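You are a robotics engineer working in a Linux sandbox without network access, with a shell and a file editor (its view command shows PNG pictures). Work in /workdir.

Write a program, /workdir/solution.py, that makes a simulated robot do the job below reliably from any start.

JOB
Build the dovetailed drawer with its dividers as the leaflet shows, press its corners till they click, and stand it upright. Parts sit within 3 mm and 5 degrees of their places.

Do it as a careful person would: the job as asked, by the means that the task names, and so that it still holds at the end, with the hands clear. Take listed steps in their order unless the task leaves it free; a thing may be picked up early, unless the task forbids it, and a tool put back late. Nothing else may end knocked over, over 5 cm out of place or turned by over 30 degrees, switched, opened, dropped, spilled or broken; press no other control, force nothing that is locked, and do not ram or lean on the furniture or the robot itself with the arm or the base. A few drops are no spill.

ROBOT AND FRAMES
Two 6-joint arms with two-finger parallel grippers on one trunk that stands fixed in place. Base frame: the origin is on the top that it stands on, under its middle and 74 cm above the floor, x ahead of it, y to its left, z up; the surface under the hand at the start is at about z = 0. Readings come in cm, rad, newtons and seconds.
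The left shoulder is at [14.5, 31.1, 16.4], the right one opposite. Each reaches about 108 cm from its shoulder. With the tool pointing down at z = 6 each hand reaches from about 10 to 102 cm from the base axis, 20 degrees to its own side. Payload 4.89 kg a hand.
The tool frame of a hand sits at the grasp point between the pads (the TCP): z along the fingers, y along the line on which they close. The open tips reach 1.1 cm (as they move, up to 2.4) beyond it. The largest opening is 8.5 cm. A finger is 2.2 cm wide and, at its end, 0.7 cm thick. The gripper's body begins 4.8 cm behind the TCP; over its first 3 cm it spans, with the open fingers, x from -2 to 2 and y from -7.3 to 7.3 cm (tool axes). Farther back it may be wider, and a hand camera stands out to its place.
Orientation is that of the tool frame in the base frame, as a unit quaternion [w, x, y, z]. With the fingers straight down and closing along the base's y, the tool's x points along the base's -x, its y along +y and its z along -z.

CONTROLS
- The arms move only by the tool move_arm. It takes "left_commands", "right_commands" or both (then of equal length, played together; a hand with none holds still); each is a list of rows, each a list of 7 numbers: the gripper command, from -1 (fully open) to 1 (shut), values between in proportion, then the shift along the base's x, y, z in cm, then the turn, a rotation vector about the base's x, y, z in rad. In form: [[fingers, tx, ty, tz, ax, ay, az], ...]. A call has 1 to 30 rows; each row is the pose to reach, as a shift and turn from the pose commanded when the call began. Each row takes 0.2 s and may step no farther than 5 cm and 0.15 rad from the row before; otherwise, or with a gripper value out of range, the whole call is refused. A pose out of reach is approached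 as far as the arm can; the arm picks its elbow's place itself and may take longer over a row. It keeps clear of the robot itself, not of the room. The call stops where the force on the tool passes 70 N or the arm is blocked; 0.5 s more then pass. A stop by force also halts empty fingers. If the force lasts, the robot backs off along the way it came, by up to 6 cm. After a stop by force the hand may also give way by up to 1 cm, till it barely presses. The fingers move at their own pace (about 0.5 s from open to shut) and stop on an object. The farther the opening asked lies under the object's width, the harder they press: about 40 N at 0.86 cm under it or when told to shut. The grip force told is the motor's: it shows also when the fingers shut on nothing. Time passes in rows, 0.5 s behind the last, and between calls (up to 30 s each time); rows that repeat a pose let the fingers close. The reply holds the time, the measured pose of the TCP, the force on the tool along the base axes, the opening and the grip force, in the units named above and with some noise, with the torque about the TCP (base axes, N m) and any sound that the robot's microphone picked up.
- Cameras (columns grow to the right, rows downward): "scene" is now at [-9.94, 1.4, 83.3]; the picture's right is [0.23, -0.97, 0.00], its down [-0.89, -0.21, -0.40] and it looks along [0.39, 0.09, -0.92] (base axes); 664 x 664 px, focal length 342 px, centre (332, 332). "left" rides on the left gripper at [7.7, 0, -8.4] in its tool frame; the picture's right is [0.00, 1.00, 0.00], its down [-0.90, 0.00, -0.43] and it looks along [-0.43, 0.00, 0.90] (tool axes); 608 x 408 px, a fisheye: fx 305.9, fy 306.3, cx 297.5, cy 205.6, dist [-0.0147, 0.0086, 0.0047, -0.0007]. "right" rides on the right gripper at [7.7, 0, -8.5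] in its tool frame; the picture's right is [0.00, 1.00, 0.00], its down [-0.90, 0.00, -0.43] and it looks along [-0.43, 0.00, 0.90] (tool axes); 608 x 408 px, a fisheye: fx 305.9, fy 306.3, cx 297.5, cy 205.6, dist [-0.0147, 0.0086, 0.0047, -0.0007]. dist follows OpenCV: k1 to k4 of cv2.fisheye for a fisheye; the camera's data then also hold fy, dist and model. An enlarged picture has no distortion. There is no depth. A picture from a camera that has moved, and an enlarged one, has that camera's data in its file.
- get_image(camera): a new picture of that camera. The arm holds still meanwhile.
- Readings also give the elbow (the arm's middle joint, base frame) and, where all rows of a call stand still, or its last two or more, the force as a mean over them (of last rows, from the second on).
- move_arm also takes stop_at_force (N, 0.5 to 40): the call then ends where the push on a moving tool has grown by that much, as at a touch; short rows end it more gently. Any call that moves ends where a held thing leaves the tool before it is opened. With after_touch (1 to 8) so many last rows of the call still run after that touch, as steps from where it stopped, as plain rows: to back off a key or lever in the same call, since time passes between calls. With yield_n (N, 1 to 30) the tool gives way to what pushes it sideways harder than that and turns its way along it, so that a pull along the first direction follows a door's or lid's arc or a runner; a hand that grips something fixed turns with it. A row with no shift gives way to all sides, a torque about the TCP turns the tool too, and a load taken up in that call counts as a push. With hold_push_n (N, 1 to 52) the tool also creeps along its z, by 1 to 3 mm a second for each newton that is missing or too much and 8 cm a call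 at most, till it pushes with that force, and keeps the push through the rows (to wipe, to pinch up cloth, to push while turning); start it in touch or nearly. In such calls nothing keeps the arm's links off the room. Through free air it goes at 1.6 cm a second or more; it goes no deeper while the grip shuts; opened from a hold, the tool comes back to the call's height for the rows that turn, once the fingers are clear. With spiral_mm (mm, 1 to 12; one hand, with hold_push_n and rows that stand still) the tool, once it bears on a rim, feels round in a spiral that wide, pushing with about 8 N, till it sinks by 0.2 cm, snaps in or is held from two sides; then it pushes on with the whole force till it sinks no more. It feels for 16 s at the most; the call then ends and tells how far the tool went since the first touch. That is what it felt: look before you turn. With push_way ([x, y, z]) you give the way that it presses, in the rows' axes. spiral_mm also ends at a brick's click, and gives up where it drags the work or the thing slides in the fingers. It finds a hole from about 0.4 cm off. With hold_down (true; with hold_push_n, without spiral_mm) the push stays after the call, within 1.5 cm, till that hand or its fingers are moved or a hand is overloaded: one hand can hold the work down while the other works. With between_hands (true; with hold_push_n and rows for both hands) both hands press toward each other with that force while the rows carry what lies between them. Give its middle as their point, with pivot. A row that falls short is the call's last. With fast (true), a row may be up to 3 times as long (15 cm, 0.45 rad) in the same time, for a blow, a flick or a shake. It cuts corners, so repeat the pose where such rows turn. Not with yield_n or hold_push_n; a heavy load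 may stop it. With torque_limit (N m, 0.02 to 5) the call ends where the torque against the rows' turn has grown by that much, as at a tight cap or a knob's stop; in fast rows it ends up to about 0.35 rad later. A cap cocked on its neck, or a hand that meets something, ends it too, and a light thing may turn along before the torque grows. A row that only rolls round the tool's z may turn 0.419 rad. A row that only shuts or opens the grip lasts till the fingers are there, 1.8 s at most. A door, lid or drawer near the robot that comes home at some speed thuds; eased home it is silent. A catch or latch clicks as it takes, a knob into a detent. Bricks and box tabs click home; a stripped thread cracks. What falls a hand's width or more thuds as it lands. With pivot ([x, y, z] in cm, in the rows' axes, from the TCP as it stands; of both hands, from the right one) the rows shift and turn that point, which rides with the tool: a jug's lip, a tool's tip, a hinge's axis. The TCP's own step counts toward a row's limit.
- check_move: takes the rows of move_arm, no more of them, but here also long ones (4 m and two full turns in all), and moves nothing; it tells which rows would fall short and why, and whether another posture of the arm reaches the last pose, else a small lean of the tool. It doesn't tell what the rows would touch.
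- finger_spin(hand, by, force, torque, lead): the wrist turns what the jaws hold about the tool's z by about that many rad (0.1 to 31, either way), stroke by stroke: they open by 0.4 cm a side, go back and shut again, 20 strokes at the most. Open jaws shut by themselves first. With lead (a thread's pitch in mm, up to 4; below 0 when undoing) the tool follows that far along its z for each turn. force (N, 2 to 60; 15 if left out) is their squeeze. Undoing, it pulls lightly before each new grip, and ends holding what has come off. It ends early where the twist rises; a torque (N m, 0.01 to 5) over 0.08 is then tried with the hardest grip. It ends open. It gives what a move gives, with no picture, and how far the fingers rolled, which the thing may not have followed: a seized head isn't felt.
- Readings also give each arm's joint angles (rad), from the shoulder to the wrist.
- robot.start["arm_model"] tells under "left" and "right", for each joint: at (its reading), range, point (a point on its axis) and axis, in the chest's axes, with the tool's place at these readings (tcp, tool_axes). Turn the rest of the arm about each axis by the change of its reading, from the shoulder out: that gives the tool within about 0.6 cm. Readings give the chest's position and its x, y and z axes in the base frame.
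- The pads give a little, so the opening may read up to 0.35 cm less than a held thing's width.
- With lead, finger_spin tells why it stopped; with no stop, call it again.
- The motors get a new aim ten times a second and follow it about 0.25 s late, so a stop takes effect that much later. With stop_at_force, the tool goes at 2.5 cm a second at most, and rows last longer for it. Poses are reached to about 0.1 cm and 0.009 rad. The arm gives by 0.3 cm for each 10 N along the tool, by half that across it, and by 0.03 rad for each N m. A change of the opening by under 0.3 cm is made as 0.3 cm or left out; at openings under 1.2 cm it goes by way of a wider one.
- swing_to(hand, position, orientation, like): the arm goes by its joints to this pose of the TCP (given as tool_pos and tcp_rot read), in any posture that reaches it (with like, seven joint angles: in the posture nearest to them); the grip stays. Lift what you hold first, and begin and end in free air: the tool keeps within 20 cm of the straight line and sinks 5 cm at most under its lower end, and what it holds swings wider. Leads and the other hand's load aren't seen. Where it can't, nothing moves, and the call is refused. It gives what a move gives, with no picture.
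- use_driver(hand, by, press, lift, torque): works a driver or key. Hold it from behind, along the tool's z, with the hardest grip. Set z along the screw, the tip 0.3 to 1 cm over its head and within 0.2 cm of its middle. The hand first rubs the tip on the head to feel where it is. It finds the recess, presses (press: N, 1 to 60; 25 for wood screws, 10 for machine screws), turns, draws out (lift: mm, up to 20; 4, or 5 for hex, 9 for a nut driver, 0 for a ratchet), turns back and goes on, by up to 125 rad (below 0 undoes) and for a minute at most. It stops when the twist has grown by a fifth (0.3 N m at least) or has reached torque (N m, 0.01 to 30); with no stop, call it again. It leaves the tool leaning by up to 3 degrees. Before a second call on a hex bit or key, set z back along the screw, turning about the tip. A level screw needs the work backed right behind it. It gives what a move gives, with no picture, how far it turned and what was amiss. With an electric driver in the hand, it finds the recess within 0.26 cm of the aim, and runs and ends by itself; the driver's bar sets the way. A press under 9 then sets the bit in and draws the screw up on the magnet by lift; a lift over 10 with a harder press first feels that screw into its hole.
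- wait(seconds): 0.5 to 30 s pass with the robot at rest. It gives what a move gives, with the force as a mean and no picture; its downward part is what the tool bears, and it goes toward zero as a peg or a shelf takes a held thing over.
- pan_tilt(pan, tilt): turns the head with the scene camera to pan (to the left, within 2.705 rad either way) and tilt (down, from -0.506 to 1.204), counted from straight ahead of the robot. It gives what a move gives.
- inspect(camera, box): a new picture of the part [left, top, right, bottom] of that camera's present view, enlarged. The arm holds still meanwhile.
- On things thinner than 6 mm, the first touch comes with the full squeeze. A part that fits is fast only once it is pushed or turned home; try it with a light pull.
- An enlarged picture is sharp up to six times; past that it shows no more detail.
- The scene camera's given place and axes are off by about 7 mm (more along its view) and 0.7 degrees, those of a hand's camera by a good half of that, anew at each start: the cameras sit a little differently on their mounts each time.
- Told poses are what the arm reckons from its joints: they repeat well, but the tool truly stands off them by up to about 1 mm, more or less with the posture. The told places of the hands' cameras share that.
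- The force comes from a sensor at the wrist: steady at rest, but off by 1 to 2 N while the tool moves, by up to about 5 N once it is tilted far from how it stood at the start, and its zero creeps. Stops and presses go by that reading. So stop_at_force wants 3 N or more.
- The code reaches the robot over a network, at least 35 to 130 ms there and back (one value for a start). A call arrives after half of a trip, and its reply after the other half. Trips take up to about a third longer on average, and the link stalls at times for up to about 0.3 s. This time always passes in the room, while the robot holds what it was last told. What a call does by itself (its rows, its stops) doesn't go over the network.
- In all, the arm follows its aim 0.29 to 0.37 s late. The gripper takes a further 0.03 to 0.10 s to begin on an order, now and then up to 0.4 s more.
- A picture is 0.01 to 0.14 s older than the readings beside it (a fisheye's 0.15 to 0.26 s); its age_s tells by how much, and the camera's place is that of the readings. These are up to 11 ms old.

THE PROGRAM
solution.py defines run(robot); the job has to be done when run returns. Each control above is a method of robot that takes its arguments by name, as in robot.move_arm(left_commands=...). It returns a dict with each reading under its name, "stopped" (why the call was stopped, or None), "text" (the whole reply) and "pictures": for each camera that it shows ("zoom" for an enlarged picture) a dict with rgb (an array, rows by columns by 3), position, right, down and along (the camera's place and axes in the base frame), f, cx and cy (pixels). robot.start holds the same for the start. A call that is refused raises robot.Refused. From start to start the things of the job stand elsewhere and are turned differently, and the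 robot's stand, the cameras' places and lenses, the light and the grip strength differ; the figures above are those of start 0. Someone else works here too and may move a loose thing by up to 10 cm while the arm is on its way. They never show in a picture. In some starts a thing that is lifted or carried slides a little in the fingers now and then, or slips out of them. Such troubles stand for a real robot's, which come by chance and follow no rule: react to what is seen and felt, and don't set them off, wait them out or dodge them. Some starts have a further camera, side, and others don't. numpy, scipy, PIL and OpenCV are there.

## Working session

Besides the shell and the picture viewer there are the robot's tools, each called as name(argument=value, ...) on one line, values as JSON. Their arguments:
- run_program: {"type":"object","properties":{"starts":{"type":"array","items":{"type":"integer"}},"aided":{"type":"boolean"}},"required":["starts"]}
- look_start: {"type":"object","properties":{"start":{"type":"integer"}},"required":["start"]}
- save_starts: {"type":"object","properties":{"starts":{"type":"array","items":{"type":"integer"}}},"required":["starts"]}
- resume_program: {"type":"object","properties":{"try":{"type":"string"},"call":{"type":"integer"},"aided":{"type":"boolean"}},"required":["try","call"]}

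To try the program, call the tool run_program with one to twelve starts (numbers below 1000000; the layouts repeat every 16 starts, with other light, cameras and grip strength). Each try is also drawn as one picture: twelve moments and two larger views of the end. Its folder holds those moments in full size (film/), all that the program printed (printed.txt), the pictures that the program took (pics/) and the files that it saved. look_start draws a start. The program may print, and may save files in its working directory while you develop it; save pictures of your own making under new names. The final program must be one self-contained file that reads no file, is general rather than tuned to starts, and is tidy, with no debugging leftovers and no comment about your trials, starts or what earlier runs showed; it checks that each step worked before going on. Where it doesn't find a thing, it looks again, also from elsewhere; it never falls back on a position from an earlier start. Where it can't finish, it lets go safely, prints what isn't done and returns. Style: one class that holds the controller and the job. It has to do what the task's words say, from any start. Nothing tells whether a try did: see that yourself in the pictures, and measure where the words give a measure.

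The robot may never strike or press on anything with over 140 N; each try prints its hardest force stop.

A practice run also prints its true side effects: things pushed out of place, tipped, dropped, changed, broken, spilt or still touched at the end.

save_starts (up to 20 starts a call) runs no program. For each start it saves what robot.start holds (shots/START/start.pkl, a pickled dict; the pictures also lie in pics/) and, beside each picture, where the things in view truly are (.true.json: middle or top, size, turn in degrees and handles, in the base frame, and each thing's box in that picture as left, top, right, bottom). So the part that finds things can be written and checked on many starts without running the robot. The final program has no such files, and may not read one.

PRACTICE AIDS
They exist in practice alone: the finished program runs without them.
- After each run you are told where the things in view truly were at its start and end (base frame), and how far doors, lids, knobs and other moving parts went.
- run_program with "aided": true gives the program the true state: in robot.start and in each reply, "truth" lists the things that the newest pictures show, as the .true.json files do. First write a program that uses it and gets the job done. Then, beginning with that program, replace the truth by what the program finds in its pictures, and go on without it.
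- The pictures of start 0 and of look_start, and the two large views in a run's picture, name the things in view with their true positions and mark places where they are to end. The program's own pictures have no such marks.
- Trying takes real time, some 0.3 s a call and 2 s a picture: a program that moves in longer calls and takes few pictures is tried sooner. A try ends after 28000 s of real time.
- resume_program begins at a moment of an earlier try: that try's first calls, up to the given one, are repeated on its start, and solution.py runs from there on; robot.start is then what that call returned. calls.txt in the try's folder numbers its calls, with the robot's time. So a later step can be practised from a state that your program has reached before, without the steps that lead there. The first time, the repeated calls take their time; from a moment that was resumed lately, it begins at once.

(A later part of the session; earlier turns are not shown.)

run_program(starts=[128,129,130,131,132,133,134,135,136,137,138,139])

```text
start 128: the program ran to its end; ended at 1263 s after 509 calls; force stops 0; side effects: none; picture: runs/061_start128/film.png
truly, at the start (base frame, cm): left drawer side middle [31.9, 9.3, 0.7], turned 156.0 degrees; drawer bottom middle [45.2, -27.3, 9.9], turned 101.0 degrees; long divider middle [21.2, -14.1, 2.9], turned 13.0 degrees; short divider middle [22.8, -21.5, 2.9], turned 13.0 degrees; long divider middle [22.0, -17.8, 2.9], turned 13.0 degrees; short divider middle [23.7, -25.2, 2.9], turned 13.0 degrees; drawer front middle [30.4, 31.5, 1.5], turned -86.0 degrees; drawer back middle [29.2, 40.9, 0.5], turned -84.0 degrees; right drawer side middle [25.7, 57.0, 0.5], turned 140.0 degrees; drawer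 leaflet middle [62.9, 20.1, 13.3], turned -76.0 degrees; carpenter pencil middle [70.0, 52.0, 0.4], turned 75.0 degrees; bottom holder middle [45.0, -27.3, 1.7], turned 11.0 degrees
truly, at the end (base frame, cm): left drawer side middle [37.1, 14.3, 3.0], turned 12.0 degrees; drawer bottom middle [39.2, 5.6, 1.4], turned -168.0 degrees; long divider middle [38.5, 8.3, 3.5], turned 12.0 degrees; short divider middle [36.0, 4.8, 3.5], turned 102.0 degrees; long divider middle [39.7, 2.6, 3.5], turned 12.0 degrees; short divider middle [42.3, 6.2, 3.5], turned 102.0 degrees; drawer front middle [28.6, 3.3, 3.0], turned 12.0 degrees; drawer back middle [48.7, 7.5, 3.0], turned 12.0 degrees; right drawer side middle [40.8, -3.4, 3.0], turned 12.0 degrees
425 s: the bottom does not go in
483 s: the bottom does not go in
568 s: the bottom does not go in
591 s: the bottom has slid in the fingers
The drawer is built and stands upright.

start 129: the program ran to its end; ended at 993 s after 408 calls; force stops 0; side effects: none; picture: runs/061_start129/film.png
truly, at the start (base frame, cm): left drawer side middle [30.3, -2.9, 0.7], turned 150.0 degrees; drawer bottom middle [60.8, -25.2, 9.9], turned 69.0 degrees; long divider middle [21.0, -24.7, 2.9], turned 19.0 degrees; short divider middle [23.4, -31.9, 2.9], turned 19.0 degrees; long divider middle [22.2, -28.3, 2.9], turned 19.0 degrees; short divider middle [24.6, -35.5, 2.9], turned 19.0 degrees; drawer front middle [21.7, 22.0, 1.5], turned -93.0 degrees; drawer back middle [37.2, 33.0, 0.5], turned -90.0 degrees; right drawer side middle [29.7, 46.4, 0.5], turned 166.0 degrees; bottom holder middle [60.6, -25.1, 1.7], turned -21.0 degrees; drawer leaflet middle [66.7, 7.1, 13.3], turned -88.0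 degrees; carpenter pencil middle [70.0, 42.0, 0.4], turned 75.0 degrees; board holder middle [22.8, -30.1, 1.4], turned -71.0 degrees
truly, at the end (base frame, cm): left drawer side middle [31.6, 6.8, 3.0], turned -10.0 degrees; drawer bottom middle [30.2, -2.0, 1.4], turned 170.0 degrees; long divider middle [30.7, 0.8, 3.5], turned 170.0 degrees; short divider middle [27.1, -1.5, 3.5], turned -100.0 degrees; long divider middle [29.7, -4.9, 3.5], turned 170.0 degrees; short divider middle [33.4, -2.6, 3.5], turned -100.0 degrees; drawer front middle [19.5, -0.2, 3.0], turned -10.0 degrees; drawer back middle [39.8, -3.8, 3.0], turned -10.0 degrees; right drawer side middle [28.4, -10.9, 3.0], turned -10.0 degrees
433 s: the right side is not where it was
The drawer is built and stands upright.

start 130: the program ran to its end; ended at 923 s after 386 calls; force stops 0; side effects: none; picture: runs/061_start130/film.png
truly, at the start (base frame, cm): left drawer side middle [19.2, 12.4, 0.7], turned 145.0 degrees; drawer bottom middle [53.7, -24.0, 9.9], turned 65.0 degrees; long divider middle [23.3, -14.7, 2.9], turned -27.0 degrees; short divider middle [19.9, -21.5, 2.9], turned -27.0 degrees; long divider middle [21.6, -18.1, 2.9], turned -27.0 degrees; short divider middle [18.2, -24.9, 2.9], turned -27.0 degrees; drawer front middle [29.1, 30.6, 1.5], turned -84.0 degrees; drawer back middle [32.0, 43.9, 0.5], turned -86.0 degrees; right drawer side middle [28.7, 60.7, 0.5], turned 156.0 degrees; drawer leaflet middle [66.2, 19.6, 13.3], turned -87.0 degrees; bottom holder middle [53.5, -23.9, 1.7], turned -25.0 degrees; carpenter pencil middle [70.0, 52.0, 0.4], turned 75.0 degrees; board holder middle [20.7, -19.8, 1.4], turned -117.0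 degrees
truly, at the end (base frame, cm): left drawer side middle [30.4, 14.8, 3.0], turned 10.0 degrees; drawer bottom middle [32.1, 6.0, 1.4], turned 10.0 degrees; long divider middle [31.7, 8.8, 3.5], turned 10.0 degrees; short divider middle [29.0, 5.4, 3.5], turned -80.0 degrees; long divider middle [32.6, 3.1, 3.5], turned -170.0 degrees; short divider middle [35.3, 6.5, 3.5], turned -80.0 degrees; drawer front middle [21.5, 4.1, 3.0], turned 10.0 degrees; drawer back middle [41.8, 7.5, 3.0], turned 10.0 degrees; right drawer side middle [33.4, -3.0, 3.0], turned 10.0 degrees
The drawer is built and stands upright.

start 131: the program ran to its end; ended at 959 s after 387 calls; force stops 0; side effects: none; picture: runs/061_start131/film.png
truly, at the start (base frame, cm): left drawer side middle [32.9, -4.4, 0.7], turned -129.0 degrees; drawer bottom middle [44.2, -34.5, 9.9], turned 93.0 degrees; long divider middle [24.9, -25.2, 2.9], turned 29.0 degrees; short divider middle [28.6, -31.9, 2.9], turned 29.0 degrees; long divider middle [26.8, -28.5, 2.9], turned 29.0 degrees; short divider middle [30.5, -35.2, 2.9], turned 29.0 degrees; drawer front middle [23.8, 22.1, 1.5], turned -91.0 degrees; drawer back middle [25.3, 34.8, 0.5], turned -77.0 degrees; right drawer side middle [37.2, 46.9, 0.5], turned 172.0 degrees; bottom holder middle [44.0, -34.5, 1.7], turned 3.0 degrees; drawer leaflet middle [63.3, -0.8, 13.3], turned -96.0 degrees; carpenter pencil middle [70.0, 42.0, 0.4], turned 75.0 degrees; board holder middle [27.7, -30.2, 1.4], turned -61.0 degrees
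truly, at the end (base frame, cm): left drawer side middle [29.4, 6.0, 3.0], turned -10.0 degrees; drawer bottom middle [27.9, -2.9, 1.4], turned -10.0 degrees; long divider middle [28.5, 0.0, 3.5], turned 170.0 degrees; short divider middle [24.9, -2.3, 3.5], turned -100.0 degrees; long divider middle [27.5, -5.7, 3.5], turned 170.0 degrees; short divider middle [31.2, -3.4, 3.5], turned 80.0 degrees; drawer front middle [17.4, -1.0, 3.0], turned -10.0 degrees; drawer back middle [37.6, -4.6, 3.0], turned -10.0 degrees; right drawer side middle [26.2, -11.8, 3.0], turned -10.0 degrees; bottom holder middle [44.0, -34.5, 1.7], turned 3.0 degrees
The drawer is built and stands upright.

start 132: the program ran to its end; ended at 892 s after 384 calls; force stops 0; side effects: none; picture: runs/061_start132/film.png
truly, at the start (base frame, cm): left drawer side middle [31.4, 17.2, 0.7], turned -4.0 degrees; drawer bottom middle [45.6, -28.1, 9.9], turned 79.0 degrees; long divider middle [21.5, -11.5, 2.9], turned -22.0 degrees; short divider middle [18.7, -18.6, 2.9], turned -22.0 degrees; long divider middle [20.1, -15.0, 2.9], turned -22.0 degrees; short divider middle [17.2, -22.1, 2.9], turned -22.0 degrees; drawer front middle [29.6, 30.7, 1.5], turned -81.0 degrees; drawer back middle [27.9, 40.2, 0.5], turned -96.0 degrees; right drawer side middle [26.0, 55.1, 0.5], turned 32.0 degrees; drawer leaflet middle [69.2, 15.1, 13.3], turned -90.0 degrees; bottom holder middle [45.4, -28.1, 1.7], turned -11.0 degrees
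truly, at the end (base frame, cm): left drawer side middle [34.2, 13.1, 3.0], turned 20.0 degrees; drawer bottom middle [37.5, 4.8, 1.4], turned 20.0 degrees; long divider middle [36.5, 7.4, 3.5], turned -160.0 degrees; short divider middle [34.4, 3.6, 3.5], turned 109.0 degrees; long divider middle [38.4, 2.0, 3.5], turned 20.0 degrees; short divider middle [40.5, 5.8, 3.5], turned -71.0 degrees; drawer front middle [27.2, 1.1, 3.0], turned 20.0 degrees; drawer back middle [46.6, 8.0, 3.0], turned 20.0 degrees; right drawer side middle [40.2, -3.9, 3.0], turned 20.0 degrees
The drawer is built and stands upright.

start 133: the program ran to its end; ended at 1201 s after 485 calls; force stops 0; side effects: none; picture: runs/061_start133/film.png
truly, at the start (base frame, cm): left drawer side middle [31.5, -8.2, 0.7], turned -158.0 degrees; drawer bottom middle [44.4, -38.5, 9.9], turned 91.0 degrees; long divider middle [28.4, -28.9, 2.9], turned -30.0 degrees; short divider middle [24.6, -35.5, 2.9], turned -30.0 degrees; long divider middle [26.5, -32.2, 2.9], turned -30.0 degrees; short divider middle [22.6, -38.8, 2.9], turned -30.0 degrees; drawer front middle [32.8, 16.7, 1.5], turned -84.0 degrees; drawer back middle [36.1, 24.7, 0.5], turned -94.0 degrees; right drawer side middle [23.1, 38.1, 0.5], turned 13.0 degrees; drawer leaflet middle [64.4, -15.1, 13.3], turned -88.0 degrees; bottom holder middle [44.2, -38.5, 1.7], turned 1.0 degrees; carpenter pencil middle [65.0, 37.0, 0.4], turned 75.0 degrees; board holder middle [25.5, -33.8, 1.4], turned -120.0 degrees
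truly, at the end (base frame, cm): left drawer side middle [28.2, -0.9, 3.0], turned -12.0 degrees; drawer bottom middle [26.4, -9.7, 1.4], turned 168.0 degrees; long divider middle [27.0, -6.9, 3.5], turned -12.0 degrees; short divider middle [23.3, -9.0, 3.5], turned 78.0 degrees; long divider middle [25.8, -12.6, 3.5], turned -12.0 degrees; short divider middle [29.6, -10.4, 3.5], turned -103.0 degrees; drawer front middle [15.9, -7.4, 3.0], turned -13.0 degrees; drawer back middle [36.0, -11.9, 3.0], turned -12.0 degrees; right drawer side middle [24.2, -18.5, 3.0], turned -13.0 degrees; bottom holder middle [44.2, -38.5, 1.7], turned 1.0 degrees; board holder middle [25.5, -33.9, 1.4], turned -120.0 degrees
429 s: the bottom does not go in
458 s: the drawer is not where it was
928 s: the second long divider does not go in
957 s: the second long divider has slid in the fingers
The drawer is built and stands upright.

start 134: the program ran to its end; ended at 1366 s after 556 calls; force stops 0; side effects: none; picture: runs/061_start134/film.png
truly, at the start (base frame, cm): left drawer side middle [31.8, 4.8, 0.7], turned 180.0 degrees; drawer bottom middle [44.7, -31.6, 9.9], turned 108.0 degrees; long divider middle [19.2, -20.6, 2.9], turned 13.0 degrees; short divider middle [20.9, -28.0, 2.9], turned 13.0 degrees; long divider middle [20.1, -24.3, 2.9], turned 13.0 degrees; short divider middle [21.8, -31.7, 2.9], turned 13.0 degrees; drawer front middle [35.3, 21.4, 1.5], turned -78.0 degrees; drawer back middle [26.9, 34.5, 0.5], turned -109.0 degrees; right drawer side middle [45.6, 49.7, 0.5], turned -29.0 degrees; drawer leaflet middle [67.2, -9.0, 13.3], turned -89.0 degrees; carpenter pencil middle [70.0, 42.0, 0.4], turned 75.0 degrees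; bottom holder middle [44.5, -31.6, 1.7], turned 18.0 degrees
truly, at the end (base frame, cm): left drawer side middle [29.5, 6.1, 3.0], turned -10.0 degrees; drawer bottom middle [28.1, -2.7, 1.4], turned 170.0 degrees; long divider middle [28.6, 0.0, 3.5], turned 170.0 degrees; short divider middle [25.0, -2.2, 3.5], turned -100.0 degrees; long divider middle [27.6, -5.7, 3.5], turned -10.0 degrees; short divider middle [31.3, -3.4, 3.5], turned -100.0 degrees; drawer front middle [17.5, -0.9, 3.0], turned -10.0 degrees; drawer back middle [37.8, -4.5, 3.0], turned -10.0 degrees; right drawer side middle [26.3, -11.6, 3.0], turned -10.0 degrees
168 s: the left side slipped out of the fingers
333 s: the front slipped out of the fingers
423 s: the front has slid in the fingers
717 s: the right side slipped out of the fingers
1023 s: the first long divider does not go in
The drawer is built and stands upright.

start 135: the program ran to its end; ended at 936 s after 403 calls; force stops 0; side effects: none; picture: runs/061_start135/film.png
truly, at the start (base frame, cm): left drawer side middle [31.7, 3.2, 0.7], turned -4.0 degrees; drawer bottom middle [36.7, -37.7, 9.9], turned 61.0 degrees; long divider middle [18.6, -18.4, 2.9], turned 4.0 degrees; short divider middle [19.2, -26.0, 2.9], turned 4.0 degrees; long divider middle [18.9, -22.2, 2.9], turned 4.0 degrees; short divider middle [19.5, -29.8, 2.9], turned 4.0 degrees; drawer front middle [26.0, 19.3, 1.5], turned -85.0 degrees; drawer back middle [35.2, 33.8, 0.5], turned -77.0 degrees; right drawer side middle [36.3, 51.5, 0.5], turned -165.0 degrees; drawer leaflet middle [66.1, -8.3, 13.3], turned -96.0 degrees; carpenter pencil middle [70.0, 42.0, 0.4], turned 75.0 degrees; bottom holder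 middle [36.5, -37.6, 1.7], turned -29.0 degrees
truly, at the end (base frame, cm): left drawer side middle [28.5, 5.7, 3.0], turned -9.0 degrees; drawer bottom middle [27.2, -3.1, 1.4], turned 171.0 degrees; long divider middle [27.6, -0.3, 3.5], turned 171.0 degrees; short divider middle [24.1, -2.7, 3.5], turned -99.0 degrees; long divider middle [26.8, -6.0, 3.5], turned 171.0 degrees; short divider middle [30.4, -3.7, 3.5], turned -99.0 degrees; drawer front middle [16.6, -1.4, 3.0], turned -9.0 degrees; drawer back middle [36.9, -4.8, 3.0], turned -9.0 degrees; right drawer side middle [25.6, -12.0, 3.0], turned -9.0 degrees; bottom holder middle [36.5, -37.6, 1.7], turned -29.0 degrees
The drawer is built and stands upright.

start 136: the program ran to its end; ended at 1037 s after 419 calls; force stops 0; side effects: none; picture: runs/061_start136/film.png
truly, at the start (base frame, cm): left drawer side middle [33.0, -17.6, 0.7], turned -48.0 degrees; drawer bottom middle [43.7, -47.2, 9.9], turned 92.0 degrees; long divider middle [24.2, -32.0, 2.9], turned -4.0 degrees; short divider middle [23.7, -39.6, 2.9], turned -4.0 degrees; long divider middle [24.0, -35.8, 2.9], turned -4.0 degrees; short divider middle [24.8, -43.5, 2.9], turned -4.0 degrees; drawer front middle [16.4, 10.4, 1.5], turned -88.0 degrees; drawer back middle [23.0, 19.9, 0.5], turned -93.0 degrees; right drawer side middle [25.9, 30.3, 0.5], turned 174.0 degrees; drawer leaflet middle [62.8, -11.0, 13.3], turned -97.0 degrees; bottom holder middle [43.5, -47.2, 1.7], turned 2.0 degrees; board holder middle [23.9, -37.7, 1.4], turned -94.0 degrees
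truly, at the end (base frame, cm): left drawer side middle [30.6, -4.2, 3.0], turned 10.0 degrees; drawer bottom middle [32.4, -13.0, 1.4], turned 10.0 degrees; long divider middle [31.9, -10.1, 3.5], turned -170.0 degrees; short divider middle [29.3, -13.6, 3.5], turned -80.0 degrees; long divider middle [33.0, -15.8, 3.5], turned -170.0 degrees; short divider middle [35.6, -12.4, 3.5], turned -80.0 degrees; drawer front middle [21.8, -14.9, 3.0], turned 10.0 degrees; drawer back middle [42.0, -11.2, 3.0], turned 10.0 degrees; right drawer side middle [33.8, -21.9, 3.0], turned 10.0 degrees; bottom holder middle [43.4, -47.2, 1.7], turned 2.0 degrees; board holder middle [23.9, -37.8, 1.4], turned -93.0 degrees
The drawer is built and stands upright.

start 137: the program ran to its end; ended at 1152 s after 455 calls; force stops 0; side effects: none; picture: runs/061_start137/film.png
truly, at the start (base frame, cm): left drawer side middle [30.2, 11.6, 0.7], turned 166.0 degrees; drawer bottom middle [49.0, -22.2, 9.9], turned 97.0 degrees; long divider middle [20.3, -14.4, 2.9], turned 1.0 degrees; short divider middle [20.5, -22.0, 2.9], turned 1.0 degrees; long divider middle [20.4, -18.2, 2.9], turned 1.0 degrees; short divider middle [20.5, -25.8, 2.9], turned 1.0 degrees; drawer front middle [37.6, 32.6, 1.5], turned -82.0 degrees; drawer back middle [31.9, 41.6, 0.5], turned -94.0 degrees; right drawer side middle [38.0, 52.8, 0.5], turned -163.0 degrees; drawer leaflet middle [64.3, 14.2, 13.3], turned -92.0 degrees; bottom holder middle [48.8, -22.3, 1.7], turned 7.0 degrees; carpenter pencil middle [70.0, 52.0, 0.4], turned 75.0 degrees; board holder middle [20.4, -20.1, 1.4], turned -89.0 degrees
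truly, at the end (base frame, cm): left drawer side middle [30.2, 9.8, 3.0], turned 0.0 degrees; drawer bottom middle [30.4, 0.8, 1.4], turned 0.0 degrees; long divider middle [30.4, 3.7, 3.5], turned -180.0 degrees; short divider middle [27.2, 0.7, 3.5], turned -90.0 degrees; long divider middle [30.4, -2.1, 3.5], turned -180.0 degrees; short divider middle [33.6, 0.8, 3.5], turned -90.0 degrees; drawer front middle [19.6, 0.8, 3.0], turned 0.0 degrees; drawer back middle [40.1, 0.8, 3.0], turned 0.0 degrees; right drawer side middle [30.1, -8.2, 3.0], turned 0.0 degrees
839 s: the first short divider slipped out of the fingers
884 s: the first short divider slipped out of the fingers
The drawer is built and stands upright.

start 138: the program ran to its end; ended at 1145 s after 468 calls; force stops 0; side effects: none; picture: runs/061_start138/film.png
truly, at the start (base frame, cm): left drawer side middle [32.5, 14.3, 0.7], turned 119.0 degrees; drawer bottom middle [53.3, -12.1, 9.9], turned 118.0 degrees; long divider middle [31.9, -6.1, 2.9], turned -21.0 degrees; short divider middle [29.2, -13.2, 2.9], turned -21.0 degrees; long divider middle [30.6, -9.6, 2.9], turned -21.0 degrees; short divider middle [27.8, -16.7, 2.9], turned -21.0 degrees; drawer front middle [27.4, 42.9, 1.5], turned -83.0 degrees; drawer back middle [31.0, 54.3, 0.5], turned -86.0 degrees; right drawer side middle [25.0, 70.8, 0.5], turned -75.0 degrees; bottom holder middle [53.1, -12.2, 1.7], turned 28.0 degrees; drawer leaflet middle [61.4, 28.8, 13.3], turned -71.0 degrees; board holder middle [29.9, -11.4, 1.4], turned -111.0 degrees
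truly, at the end (base frame, cm): left drawer side middle [33.8, 22.0, 3.0], turned 31.0 degrees; drawer bottom middle [38.5, 14.4, 1.4], turned -149.0 degrees; long divider middle [37.1, 16.9, 3.5], turned 31.0 degrees; short divider middle [35.8, 12.8, 3.5], turned 121.0 degrees; long divider middle [40.1, 11.9, 3.5], turned 31.0 degrees; short divider middle [41.3, 16.1, 3.5], turned 121.0 degrees; drawer front middle [29.3, 8.8, 3.0], turned 31.0 degrees; drawer back middle [47.0, 19.4, 3.0], turned 31.0 degrees; right drawer side middle [43.0, 6.5, 3.0], turned 31.0 degrees
142 s: the left side is not where it was
173 s: the left side slipped out of the fingers
214 s: the back slipped out of the fingers
510 s: the bottom does not go in
632 s: the right side slipped out of the fingers
The drawer is built and stands upright.

start 139: the program ran to its end; ended at 900 s after 366 calls; force stops 0; side effects: none; picture: runs/061_start139/film.png
truly, at the start (base frame, cm): left drawer side middle [39.6, 14.1, 0.7], turned -70.0 degrees; drawer bottom middle [43.7, -19.8, 9.9], turned 90.0 degrees; long divider middle [19.0, -13.3, 2.9], turned 33.0 degrees; short divider middle [23.1, -19.7, 2.9], turned 33.0 degrees; long divider middle [21.0, -16.5, 2.9], turned 33.0 degrees; short divider middle [25.2, -22.8, 2.9], turned 33.0 degrees; drawer front middle [34.0, 30.8, 1.5], turned -87.0 degrees; drawer back middle [25.6, 41.1, 0.5], turned -105.0 degrees; right drawer side middle [27.5, 59.1, 0.5], turned -87.0 degrees; drawer leaflet middle [66.6, 8.5, 13.3], turned -87.0 degrees; bottom holder middle [43.5, -19.8, 1.7], turned 0.0 degrees; carpenter pencil middle [70.0, 52.0, 0.4], turned 75.0 degrees
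truly, at the end (base frame, cm): left drawer side middle [36.6, 13.0, 3.0], turned -70.0 degrees; drawer bottom middle [28.2, 9.8, 1.4], turned 110.0 degrees; long divider middle [30.9, 10.8, 3.5], turned -70.0 degrees; short divider middle [27.1, 12.8, 3.5], turned -160.0 degrees; long divider middle [25.4, 8.8, 3.5], turned -70.0 degrees; short divider middle [29.2, 6.8, 3.5], turned -160.0 degrees; drawer front middle [24.5, 19.9, 3.0], turned -70.0 degrees; drawer back middle [31.6, 0.5, 3.0], turned -70.0 degrees; right drawer side middle [19.7, 6.9, 3.0], turned -70.0 degrees
The drawer is built and stands upright.
```

```bash
cd /workdir; grep -l "pop\|LEANT\|CRASH" runs/061_*/log.txt; for r in runs/061_*; do echo $r $(grep -c "reply snap" $r/log.txt) $(grep -c TROUBLE $r/log.txt); done; ls runs/061_start128 | grep -v jpg | head -30; grep -v "vantage\|gauge" runs/061_start128/log.txt | sed -n '/fit_in bottom/,/fit_in right/p' | cut -c1-220
```

```text
runs/061_start128 3 4
runs/061_start129 3 1
runs/061_start130 3 0
runs/061_start131 3 0
runs/061_start132 3 0
runs/061_start133 3 4
runs/061_start134 3 5
runs/061_start135 3 0
runs/061_start136 3 0
runs/061_start137 3 2
runs/061_start138 3 5
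runs/061_start139 3 0
calls.txt
film
film.png
log.txt
pics
printed.txt
solution.py
state_0000.pkl
state_0018.pkl
state_0028.pkl
state_0040.pkl
state_0057.pkl
state_0126.pkl
state_0270.pkl
state_0313.pkl
state_0349.pkl
state_0368.pkl
state_0407.pkl
state_0437.pkl
state_0469.pkl
state_0503.pkl
state_0507.pkl
[126 t328 c46] STEP fit_in bottom rss 275
[130 t340 c47] spot right bottom [ 45.17 -27.19   9.85] x100.8 y-169.2 up[0.   0.02 1.  ] share 0.78 seen 115
[132 t343 c47] spot right bottom [ 45.16 -27.19   9.85] x100.7 y-169.3 up[0.   0.02 1.  ] share 0.82 seen 139
[135 t350 c47] clasp right bottom hold w0.4 o0 lean 0 at [ 45.29 -27.17  18.16] along [-0.02 -0.   -1.  ] opening 0.40 force [-0.5  -0.15  0.49]
[136 t352 c47] fetched bottom by right width 0.40 along [-0.02 -0.   -1.  ] place [34.55 15.36 18.  ] along [ 0.  0. -1.]
[141 t367 c52] look bottom close False share 0.79/0.77 misfit [ 0.07 -0.48 22.59  0.06 -0.46 22.64]
[150 t382 c54] look bottom close True share 0.94/0.79 misfit [-0.12  0.07 17.8  -0.14  0.15 17.89]
[156 t397 c54]    reply None | row 13 (right hand): the force on the tool changed by as much as was asked; the comm
[158 t404 c54]    reply None | row 12 (right hand): the force on the tool changed by as much as was asked; the comm
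[160 t410 c54]    reply None | row 4 (right hand): the force on the tool changed by as much as was asked; the comma
[162 t415 c55]    reply None | row 5 (right hand): the force on the tool changed by as much as was asked; the comma
[164 t420 c55]    reply None | row 4 (right hand): the force on the tool changed by as much as was asked; the comma
[165 t425 c55] TROUBLE the bottom does not go in < sink < fit_in < traced < attempt < _loud < persist
[165 t425 c55] sunk [-0.04  0.07 15.5  -0.04  0.07 15.44] force [-1.7 -0.3  2.2]
[167 t432 c55] fetched bottom by right width 0.40 along [ 0.    0.01 -1.  ] place [34.41 15.56 18.34] along [ 0.    0.01 -1.  ]
[171 t442 c60] look bottom close False share 0.84/0.77 misfit [ 0.71 -0.07 24.03  0.75  0.2  22.24]
[180 t458 c62] look bottom close True share 0.93/0.79 misfit [ 0.05 -0.03 17.69  0.06 -0.05 17.74]
[182 t462 c62]    reply None | row 14 (right hand): the force on the tool changed by as much as was asked; the comm
[184 t469 c62]    reply None | row 3 (right hand): the force on the tool changed by as much as was asked; the comma
[186 t474 c62]    reply None | row 5 (right hand): the force on the tool changed by as much as was asked; the comma
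[188 t479 c62]    reply None | row 5 (right hand): the force on the tool changed by as much as was asked; the comma
[189 t483 c62] TROUBLE the bottom does not go in < sink < fit_in < traced < attempt < _loud < persist
[189 t483 c62] sunk [ 0.    0.06 16.28 -0.    0.09 16.2 ] force [-1.1 -0.9  3. ]
[191 t491 c62] fetched bottom by right width 0.40 along [-0.09 -0.   -1.  ] place [35.32 15.71 18.37] along [-0.09 -0.01 -1.  ]
[195 t501 c68] look bottom close False share 0.83/0.77 misfit [ 0.06  0.06 23.13 -0.03  0.5  22.9 ]
[204 t517 c69] look bottom close True share 0.91/0.83 misfit [ 0.    0.06 17.82 -0.01  0.13 17.83]
[210 t532 c70]    reply None | row 13 (right hand): the force on the tool changed by as much as was asked; the comm
[212 t538 c70]    reply None | row 3 (right hand): the force on the tool changed by as much as was asked; the comma
[214 t543 c70]    reply None | row 4 (right hand): the force on the tool changed by as much as was asked; the comma
[216 t547 c70]    reply None | row 11 (right hand): the force on the tool changed by as much as was asked; the comm
[218 t553 c70]    reply None | row 6 (right hand): the force on the tool changed by as much as was asked; the comma
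[220 t559 c70]    reply None | row 5 (right hand): the force on the tool changed by as much as was asked; the comma
[222 t564 c70]    reply None | row 5 (right hand): the force on the tool changed by as much as was asked; the comma
[223 t568 c70] TROUBLE the bottom does not go in < sink < fit_in < traced < attempt < _loud < persist
[223 t568 c70] sunk [-0.08  0.06 15.31 -0.06 -0.02 15.32] force [-1.9 -0.9  2.3]
[225 t577 c70] fetched bottom by right width 0.40 along [-0.11 -0.01 -0.99] place [35.13 15.43 18.29] along [ 0.1   0.02 -0.99]
[230 t591 c73] look bottom close False share 0.86/0.73 misfit [-2.78 -0.97 24.72 -2.93 -0.92 22.47]
[230 t591 c73] TROUBLE the bottom has slid in the fingers < fit_in < traced < attempt < _loud < persist < build < run
[233 t600 c73] fetched bottom by right width 0.40 along [ 0.11  0.01 -0.99] place [37.04 15.94 17.68] along [-0.22 -0.04 -0.97]
[239 t623 c79] look bottom close False share 0.78/0.79 misfit [ 0.17 -0.14 22.47  0.16 -0.05 22.27]
[248 t638 c80] look bottom close True share 0.89/0.79 misfit [-0.06 -0.03 17.83 -0.05 -0.08 17.85]
[254 t652 c80]    reply None | row 13 (right hand): the force on the tool changed by as much as was asked; the comm
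[256 t659 c80]    reply None | row 5 (right hand): the force on the tool changed by as much as was asked; the comma
[260 t680 c80] sunk [ 0.08  0.1  -0.21  0.08  0.1  -0.28] force [-0.2 -1.   0.1]
[264 t687 c80] pressed (8, 2) force [-2.26 -1.52  9.57] clicks 2 z 17.69 [ 0.12  0.09 -0.55  0.12  0.13 -0.69]
[267 t689 c81] look bottom close False share 0.88/0.79 misfit [-0.07  0.03 -0.71 -0.07  0.03 -0.63]
[270 t696 c81] STEP fit_in right side rss 277
```

```bash
cd /workdir; grep -v "vantage" runs/061_start133/log.txt | sed -n '/fit_in bottom/,/fit_in right/p' | cut -c1-220; echo; grep -v "vantage" runs/061_start133/log.txt | sed -n '/fit_in second long/,/fit_in first short/p' | cut -c1-220; echo;  grep -v "vantage" runs/061_start138/log.txt | sed -n '/fit_in bottom/,/fit_in right/p' | cut -c1-220
```

```text
[134 t347 c50] STEP fit_in bottom rss 271
[139 t359 c51] spot right bottom [ 44.14 -38.57   9.85] x90.6 y-179.4 up[0.01 0.01 1.  ] share 0.61 seen 127
[141 t362 c51] spot right bottom [ 44.28 -38.64   9.86] x90.9 y-179.1 up[-0.01  0.02  1.  ] share 0.69 seen 153
[144 t368 c51] clasp right bottom hold w0.4 o0 lean 0 at [ 44.49 -38.59  18.12] along [-0.02 -0.01 -1.  ] opening 0.40 force [-0.44  0.11  0.68]
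[145 t371 c51] fetched bottom by right width 0.40 along [-0.02 -0.01 -1.  ] place [28.9   3.29 17.93] along [ 0.  0. -1.]
[150 t387 c56] gauge bottom share 0.80 seen 210 slid 0.20 cm 0.4 deg
[150 t387 c56] look bottom close False share 0.80/0.79 misfit [ 0.3  -0.14 22.86  0.29 -0.14 23.02]
[156 t394 c59] look bottom close True share 0.96/0.83 misfit [-0.    0.07 17.8  -0.01  0.07 17.85]
[162 t409 c59]    reply None | row 13 (right hand): the force on the tool changed by as much as was asked; the comm
[164 t416 c59]    reply None | row 3 (right hand): the force on the tool changed by as much as was asked; the comma
[166 t420 c59]    reply None | row 4 (right hand): the force on the tool changed by as much as was asked; the comma
[168 t424 c59]    reply None | row 4 (right hand): the force on the tool changed by as much as was asked; the comma
[169 t429 c59] TROUBLE the bottom does not go in < sink < fit_in < traced < attempt < _loud < persist
[169 t429 c59] sunk [-0.04  0.06 16.44 -0.02  0.17 16.41] force [-0.9  0.1  2.8]
[172 t441 c59] fetched bottom by right width 0.40 along [-0.01  0.   -1.  ] place [28.92  3.38 17.96] along [ 0.01  0.   -1.  ]
[177 t458 c63] TROUBLE the drawer is not where it was < look < fit_in < traced < attempt < _loud < persist
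[177 t458 c63] look bottom close False share 0.96/0.25 misfit [-0.09  0.01 22.85 -0.07  0.08 22.96]
[182 t471 c69] locate drawer views 1 [29.11  3.01  9.69] x166.9 y-103.1 up[-0.  0.  1.] merit 0.49 ok False
[184 t478 c74] locate drawer views 1 [28.54  1.79  9.69] x-15.7 y74.3 up[-0.  0.  1.] merit 0.61 ok True
[186 t490 c74] fetched bottom by right width 0.40 along [-0. -0. -1.] place [28.35  0.15 17.97] along [ 0.01  0.   -1.  ]
[191 t506 c78] gauge bottom share 0.78 seen 231 slid 0.07 cm 0.6 deg
[191 t506 c78] look bottom close False share 0.78/0.72 misfit [-0.25 -0.96 23.01  0.04  0.19 22.91]
[200 t521 c79] look bottom close True share 0.93/0.79 misfit [ 0.04 -0.05 17.89  0.04 -0.05 17.8 ]
[207 t544 c79]    reply None | row 23 (right hand): the force on the tool changed by as much as was asked; the comm
[207 t550 c79] sunk [ 0.07  0.02 -0.06  0.07  0.01 -0.08] force [-0.5 -0.3  0.5]
[209 t553 c79] pressed (8, 2) force [-1.97 -0.17  9.83] clicks 2 z 17.91 [ 0.08  0.07 -0.07  0.07  0.06 -0.09]
[212 t554 c80] gauge bottom share 0.87 seen 177 slid 0.06 cm 0.2 deg
[212 t554 c80] look bottom close False share 0.87/0.73 misfit [-0.07 -0.01 -0.05 -0.07  0.01  0.02]
[215 t561 c80] STEP fit_in right side rss 272

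[348 t843 c103] STEP fit_in second long divider rss 272
[352 t855 c103] spot right second long divider [ 26.45 -32.18   2.9 ] x-30.4 y59.6 up[-0. -0.  1.] share 0.70 seen 211
[354 t858 c103] spot right second long divider [ 26.48 -32.2    2.89] x-30.4 y59.6 up[-0.01 -0.    1.  ] share 0.70 seen 162
[356 t862 c103] clasp right second long divider hold w0.6 o0 lean 15 at [ 26.7  -32.28   5.75] along [-0.24  0.13 -0.96] opening 0.61 force [-0.1   0.78 -0.07]
[357 t865 c103] fetched second long divider by right width 0.61 along [-0.24  0.13 -0.96] place [ 25.76 -12.66   6.35] along [-0.26  0.06 -0.96]
[361 t875 c107] gauge second long divider share 0.63 seen 340 slid 0.09 cm 0.7 deg
[361 t875 c107] look second long divider close False share 0.63/0.78 misfit [-0.12  0.09  9.62 -0.14  0.02  9.65]
[369 t888 c110] look second long divider close True share 0.71/0.87 misfit [-0.02 -0.06  4.59  0.01  0.08  4.57]
[373 t898 c110]    reply None | row 8 (right hand): the force on the tool changed by as much as was asked; the comma
[375 t904 c110]    reply None | row 8 (right hand): the force on the tool changed by as much as was asked; the comma
[377 t909 c110]    reply None | row 13 (right hand): the force on the tool changed by as much as was asked; the comm
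[379 t915 c110]    reply None | row 3 (right hand): the force on the tool changed by as much as was asked; the comma
[381 t920 c110]    reply None | row 3 (right hand): the force on the tool changed by as much as was asked; the comma
[383 t924 c110]    reply None | row 3 (right hand): the force on the tool changed by as much as was asked; the comma
[384 t928 c110] TROUBLE the second long divider does not go in < sink < fit_in < traced < attempt < _loud < persist
[384 t928 c110] sunk [0.04 0.02 1.79 0.04 0.05 1.88] force [-0.4  2.   2.5]
[387 t941 c110] fetched second long divider by right width 0.61 along [-0.27  0.06 -0.96] place [ 25.39 -12.44   6.33] along [ 0.26 -0.06 -0.96]
[392 t957 c115] gauge second long divider share 0.64 seen 316 slid 0.31 cm 12.9 deg
[392 t957 c115] look second long divider close False share 0.64/0.74 misfit [-0.84  0.17  7.76 -0.35  0.08 12.06]
[392 t957 c116] TROUBLE the second long divider has slid in the fingers < fit_in < traced < attempt < _loud < persist < build < run
[395 t970 c116] fetched second long divider by right width 0.61 along [ 0.26 -0.06 -0.96] place [ 26.24 -12.82   6.03] along [-0.47  0.1  -0.88]
[400 t986 c120] gauge second long divider share 0.71 seen 323 slid 0.07 cm 0.4 deg
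[400 t986 c120] look second long divider close False share 0.71/0.74 misfit [-0.16 -0.19  9.67 -0.13 -0.02  9.55]
[407 t998 c124] look second long divider close True share 0.68/0.79 misfit [-0.04  0.01  4.51 -0.04  0.01  4.64]
[410 t1006 c124]    reply None | row 25 (right hand): the force on the tool changed by as much as was asked; the comm
[410 t1012 c124] sunk [-0.    0.05  0.01 -0.01  0.02 -0.02] force [ 1.1  1.3 -0.8]
[412 t1015 c124] pressed (8, 3) force [-1.65  0.48  9.82] clicks 3 z 5.99 [ 0.01  0.06  0.    0.    0.03 -0.03]
[415 t1016 c127] gauge second long divider share 0.63 seen 246 slid 0.06 cm 0.2 deg
[415 t1016 c127] look second long divider close False share 0.63/0.79 misfit [ 0.08  0.08 -0.02  0.07  0.   -0.05]
[418 t1025 c127] STEP fit_in first short divider rss 272

[158 t394 c62] STEP fit_in bottom rss 276
[163 t408 c63] spot left bottom [ 53.35 -12.31   9.85] x119.5 y-150.5 up[-0.01  0.01  1.  ] share 0.58 seen 129
[165 t411 c63] spot left bottom [ 53.32 -12.24   9.86] x118.2 y-151.8 up[-0.    0.03  1.  ] share 0.82 seen 133
[168 t418 c63] clasp left bottom hold w0.4 o0 lean 0 at [ 53.43 -12.09  18.13] along [-0.03 -0.02 -1.  ] opening 0.40 force [ 0.31 -0.3  -0.51]
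[169 t421 c63] fetched bottom by left width 0.40 along [-0.02 -0.02 -1.  ] place [33.06 23.63 17.97] along [ 0.  0. -1.]
[175 t446 c67] gauge bottom share 0.76 seen 237 slid 1.17 cm 0.2 deg
[175 t446 c67] look bottom close False share 0.76/0.71 misfit [-0.03 -0.05 21.76  0.03 -0.15 21.73]
[184 t460 c69] look bottom close True share 0.91/0.72 misfit [ 0.08 -0.1  17.67  0.04 -0.04 17.66]
[192 t488 c69]    reply None | row 23 (left hand): the force on the tool changed by as much as was asked; the comma
[194 t496 c69]    reply None | row 4 (left hand): the force on the tool changed by as much as was asked; the comman
[196 t501 c69]    reply None | row 4 (left hand): the force on the tool changed by as much as was asked; the comman
[198 t505 c69]    reply None | row 4 (left hand): the force on the tool changed by as much as was asked; the comman
[199 t510 c69] TROUBLE the bottom does not go in < sink < fit_in < traced < attempt < _loud < persist
[199 t510 c69] sunk [-0.03  0.07  0.34 -0.02  0.06  0.36] force [1.3 0.8 1.6]
[204 t534 c69] fetched bottom by left width 0.40 along [-0.    0.01 -1.  ] place [33.04 23.73 19.33] along [ 0.  0. -1.]
[209 t552 c75] gauge bottom share 0.73 seen 235 slid 0.43 cm 0.2 deg
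[209 t552 c75] look bottom close False share 0.73/0.72 misfit [ 0.03 -0.04 22.5   0.02 -0.03 22.44]
[215 t559 c76] look bottom close True share 0.90/0.72 misfit [ 0.08  0.   17.78  0.1  -0.03 17.7 ]
[222 t588 c76] sunk [ 0.06 -0.01 -0.2   0.06 -0.01 -0.23] force [-0.7 -0.1  0.9]
[224 t591 c76] pressed (8, 2) force [-1.65 -0.15  9.35] clicks 2 z 19.68 [ 0.07 -0.02 -0.22  0.07 -0.02 -0.25]
[227 t593 c78] gauge bottom share 0.88 seen 211 slid 0.32 cm 0.7 deg
[227 t593 c78] look bottom close False share 0.88/0.67 misfit [ 0.12  0.11  0.13  0.1   0.15 -0.02]
[230 t600 c78] STEP fit_in right side rss 277
```

```bash
cd /workdir; ls runs/061_start128/*look_bottom* | head -30; cat dev/mont.py; python3 dev/mont.py 2 640 runs/061_start128/d0150_look_bottom_*.jpg
```

```text
runs/061_start128/d0141_look_bottom_0.jpg
runs/061_start128/d0141_look_bottom_1.jpg
runs/061_start128/d0150_look_bottom_0.jpg
runs/061_start128/d0150_look_bottom_1.jpg
runs/061_start128/d0150_look_bottom_2.jpg
runs/061_start128/d0150_look_bottom_3.jpg
runs/061_start128/d0171_look_bottom_0.jpg
runs/061_start128/d0171_look_bottom_1.jpg
runs/061_start128/d0180_look_bottom_0.jpg
runs/061_start128/d0180_look_bottom_1.jpg
runs/061_start128/d0180_look_bottom_2.jpg
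runs/061_start128/d0180_look_bottom_3.jpg
runs/061_start128/d0195_look_bottom_0.jpg
runs/061_start128/d0195_look_bottom_1.jpg
runs/061_start128/d0204_look_bottom_0.jpg
runs/061_start128/d0204_look_bottom_1.jpg
runs/061_start128/d0204_look_bottom_2.jpg
runs/061_start128/d0204_look_bottom_3.jpg
runs/061_start128/d0230_look_bottom_0.jpg
runs/061_start128/d0230_look_bottom_1.jpg
runs/061_start128/d0239_look_bottom_0.jpg
runs/061_start128/d0239_look_bottom_1.jpg
runs/061_start128/d0248_look_bottom_0.jpg
runs/061_start128/d0248_look_bottom_1.jpg
runs/061_start128/d0248_look_bottom_2.jpg
runs/061_start128/d0248_look_bottom_3.jpg
runs/061_start128/d0267_look_bottom_0.jpg
runs/061_start128/d0267_look_bottom_1.jpg
import sys
from PIL import Image
def mont(files,out,cols=2,size=None):
    ims=[Image.open(f).convert('RGB') for f in files]
    if size: ims=[i.resize((size,int(size*i.height/i.width))) for i in ims]
    w=max(i.width for i in ims);h=max(i.height for i in ims)
    rows=(len(ims)+cols-1)//cols
    M=Image.new('RGB',(w*cols,h*rows))
    for k,i in enumerate(ims): M.paste(i,((k%cols)*w,(k//cols)*h))
    M.save(out)
if __name__=='__main__':
    mont(sys.argv[3:],'/workdir/pics/m.png',int(sys.argv[1]),int(sys.argv[2]) or None)
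```

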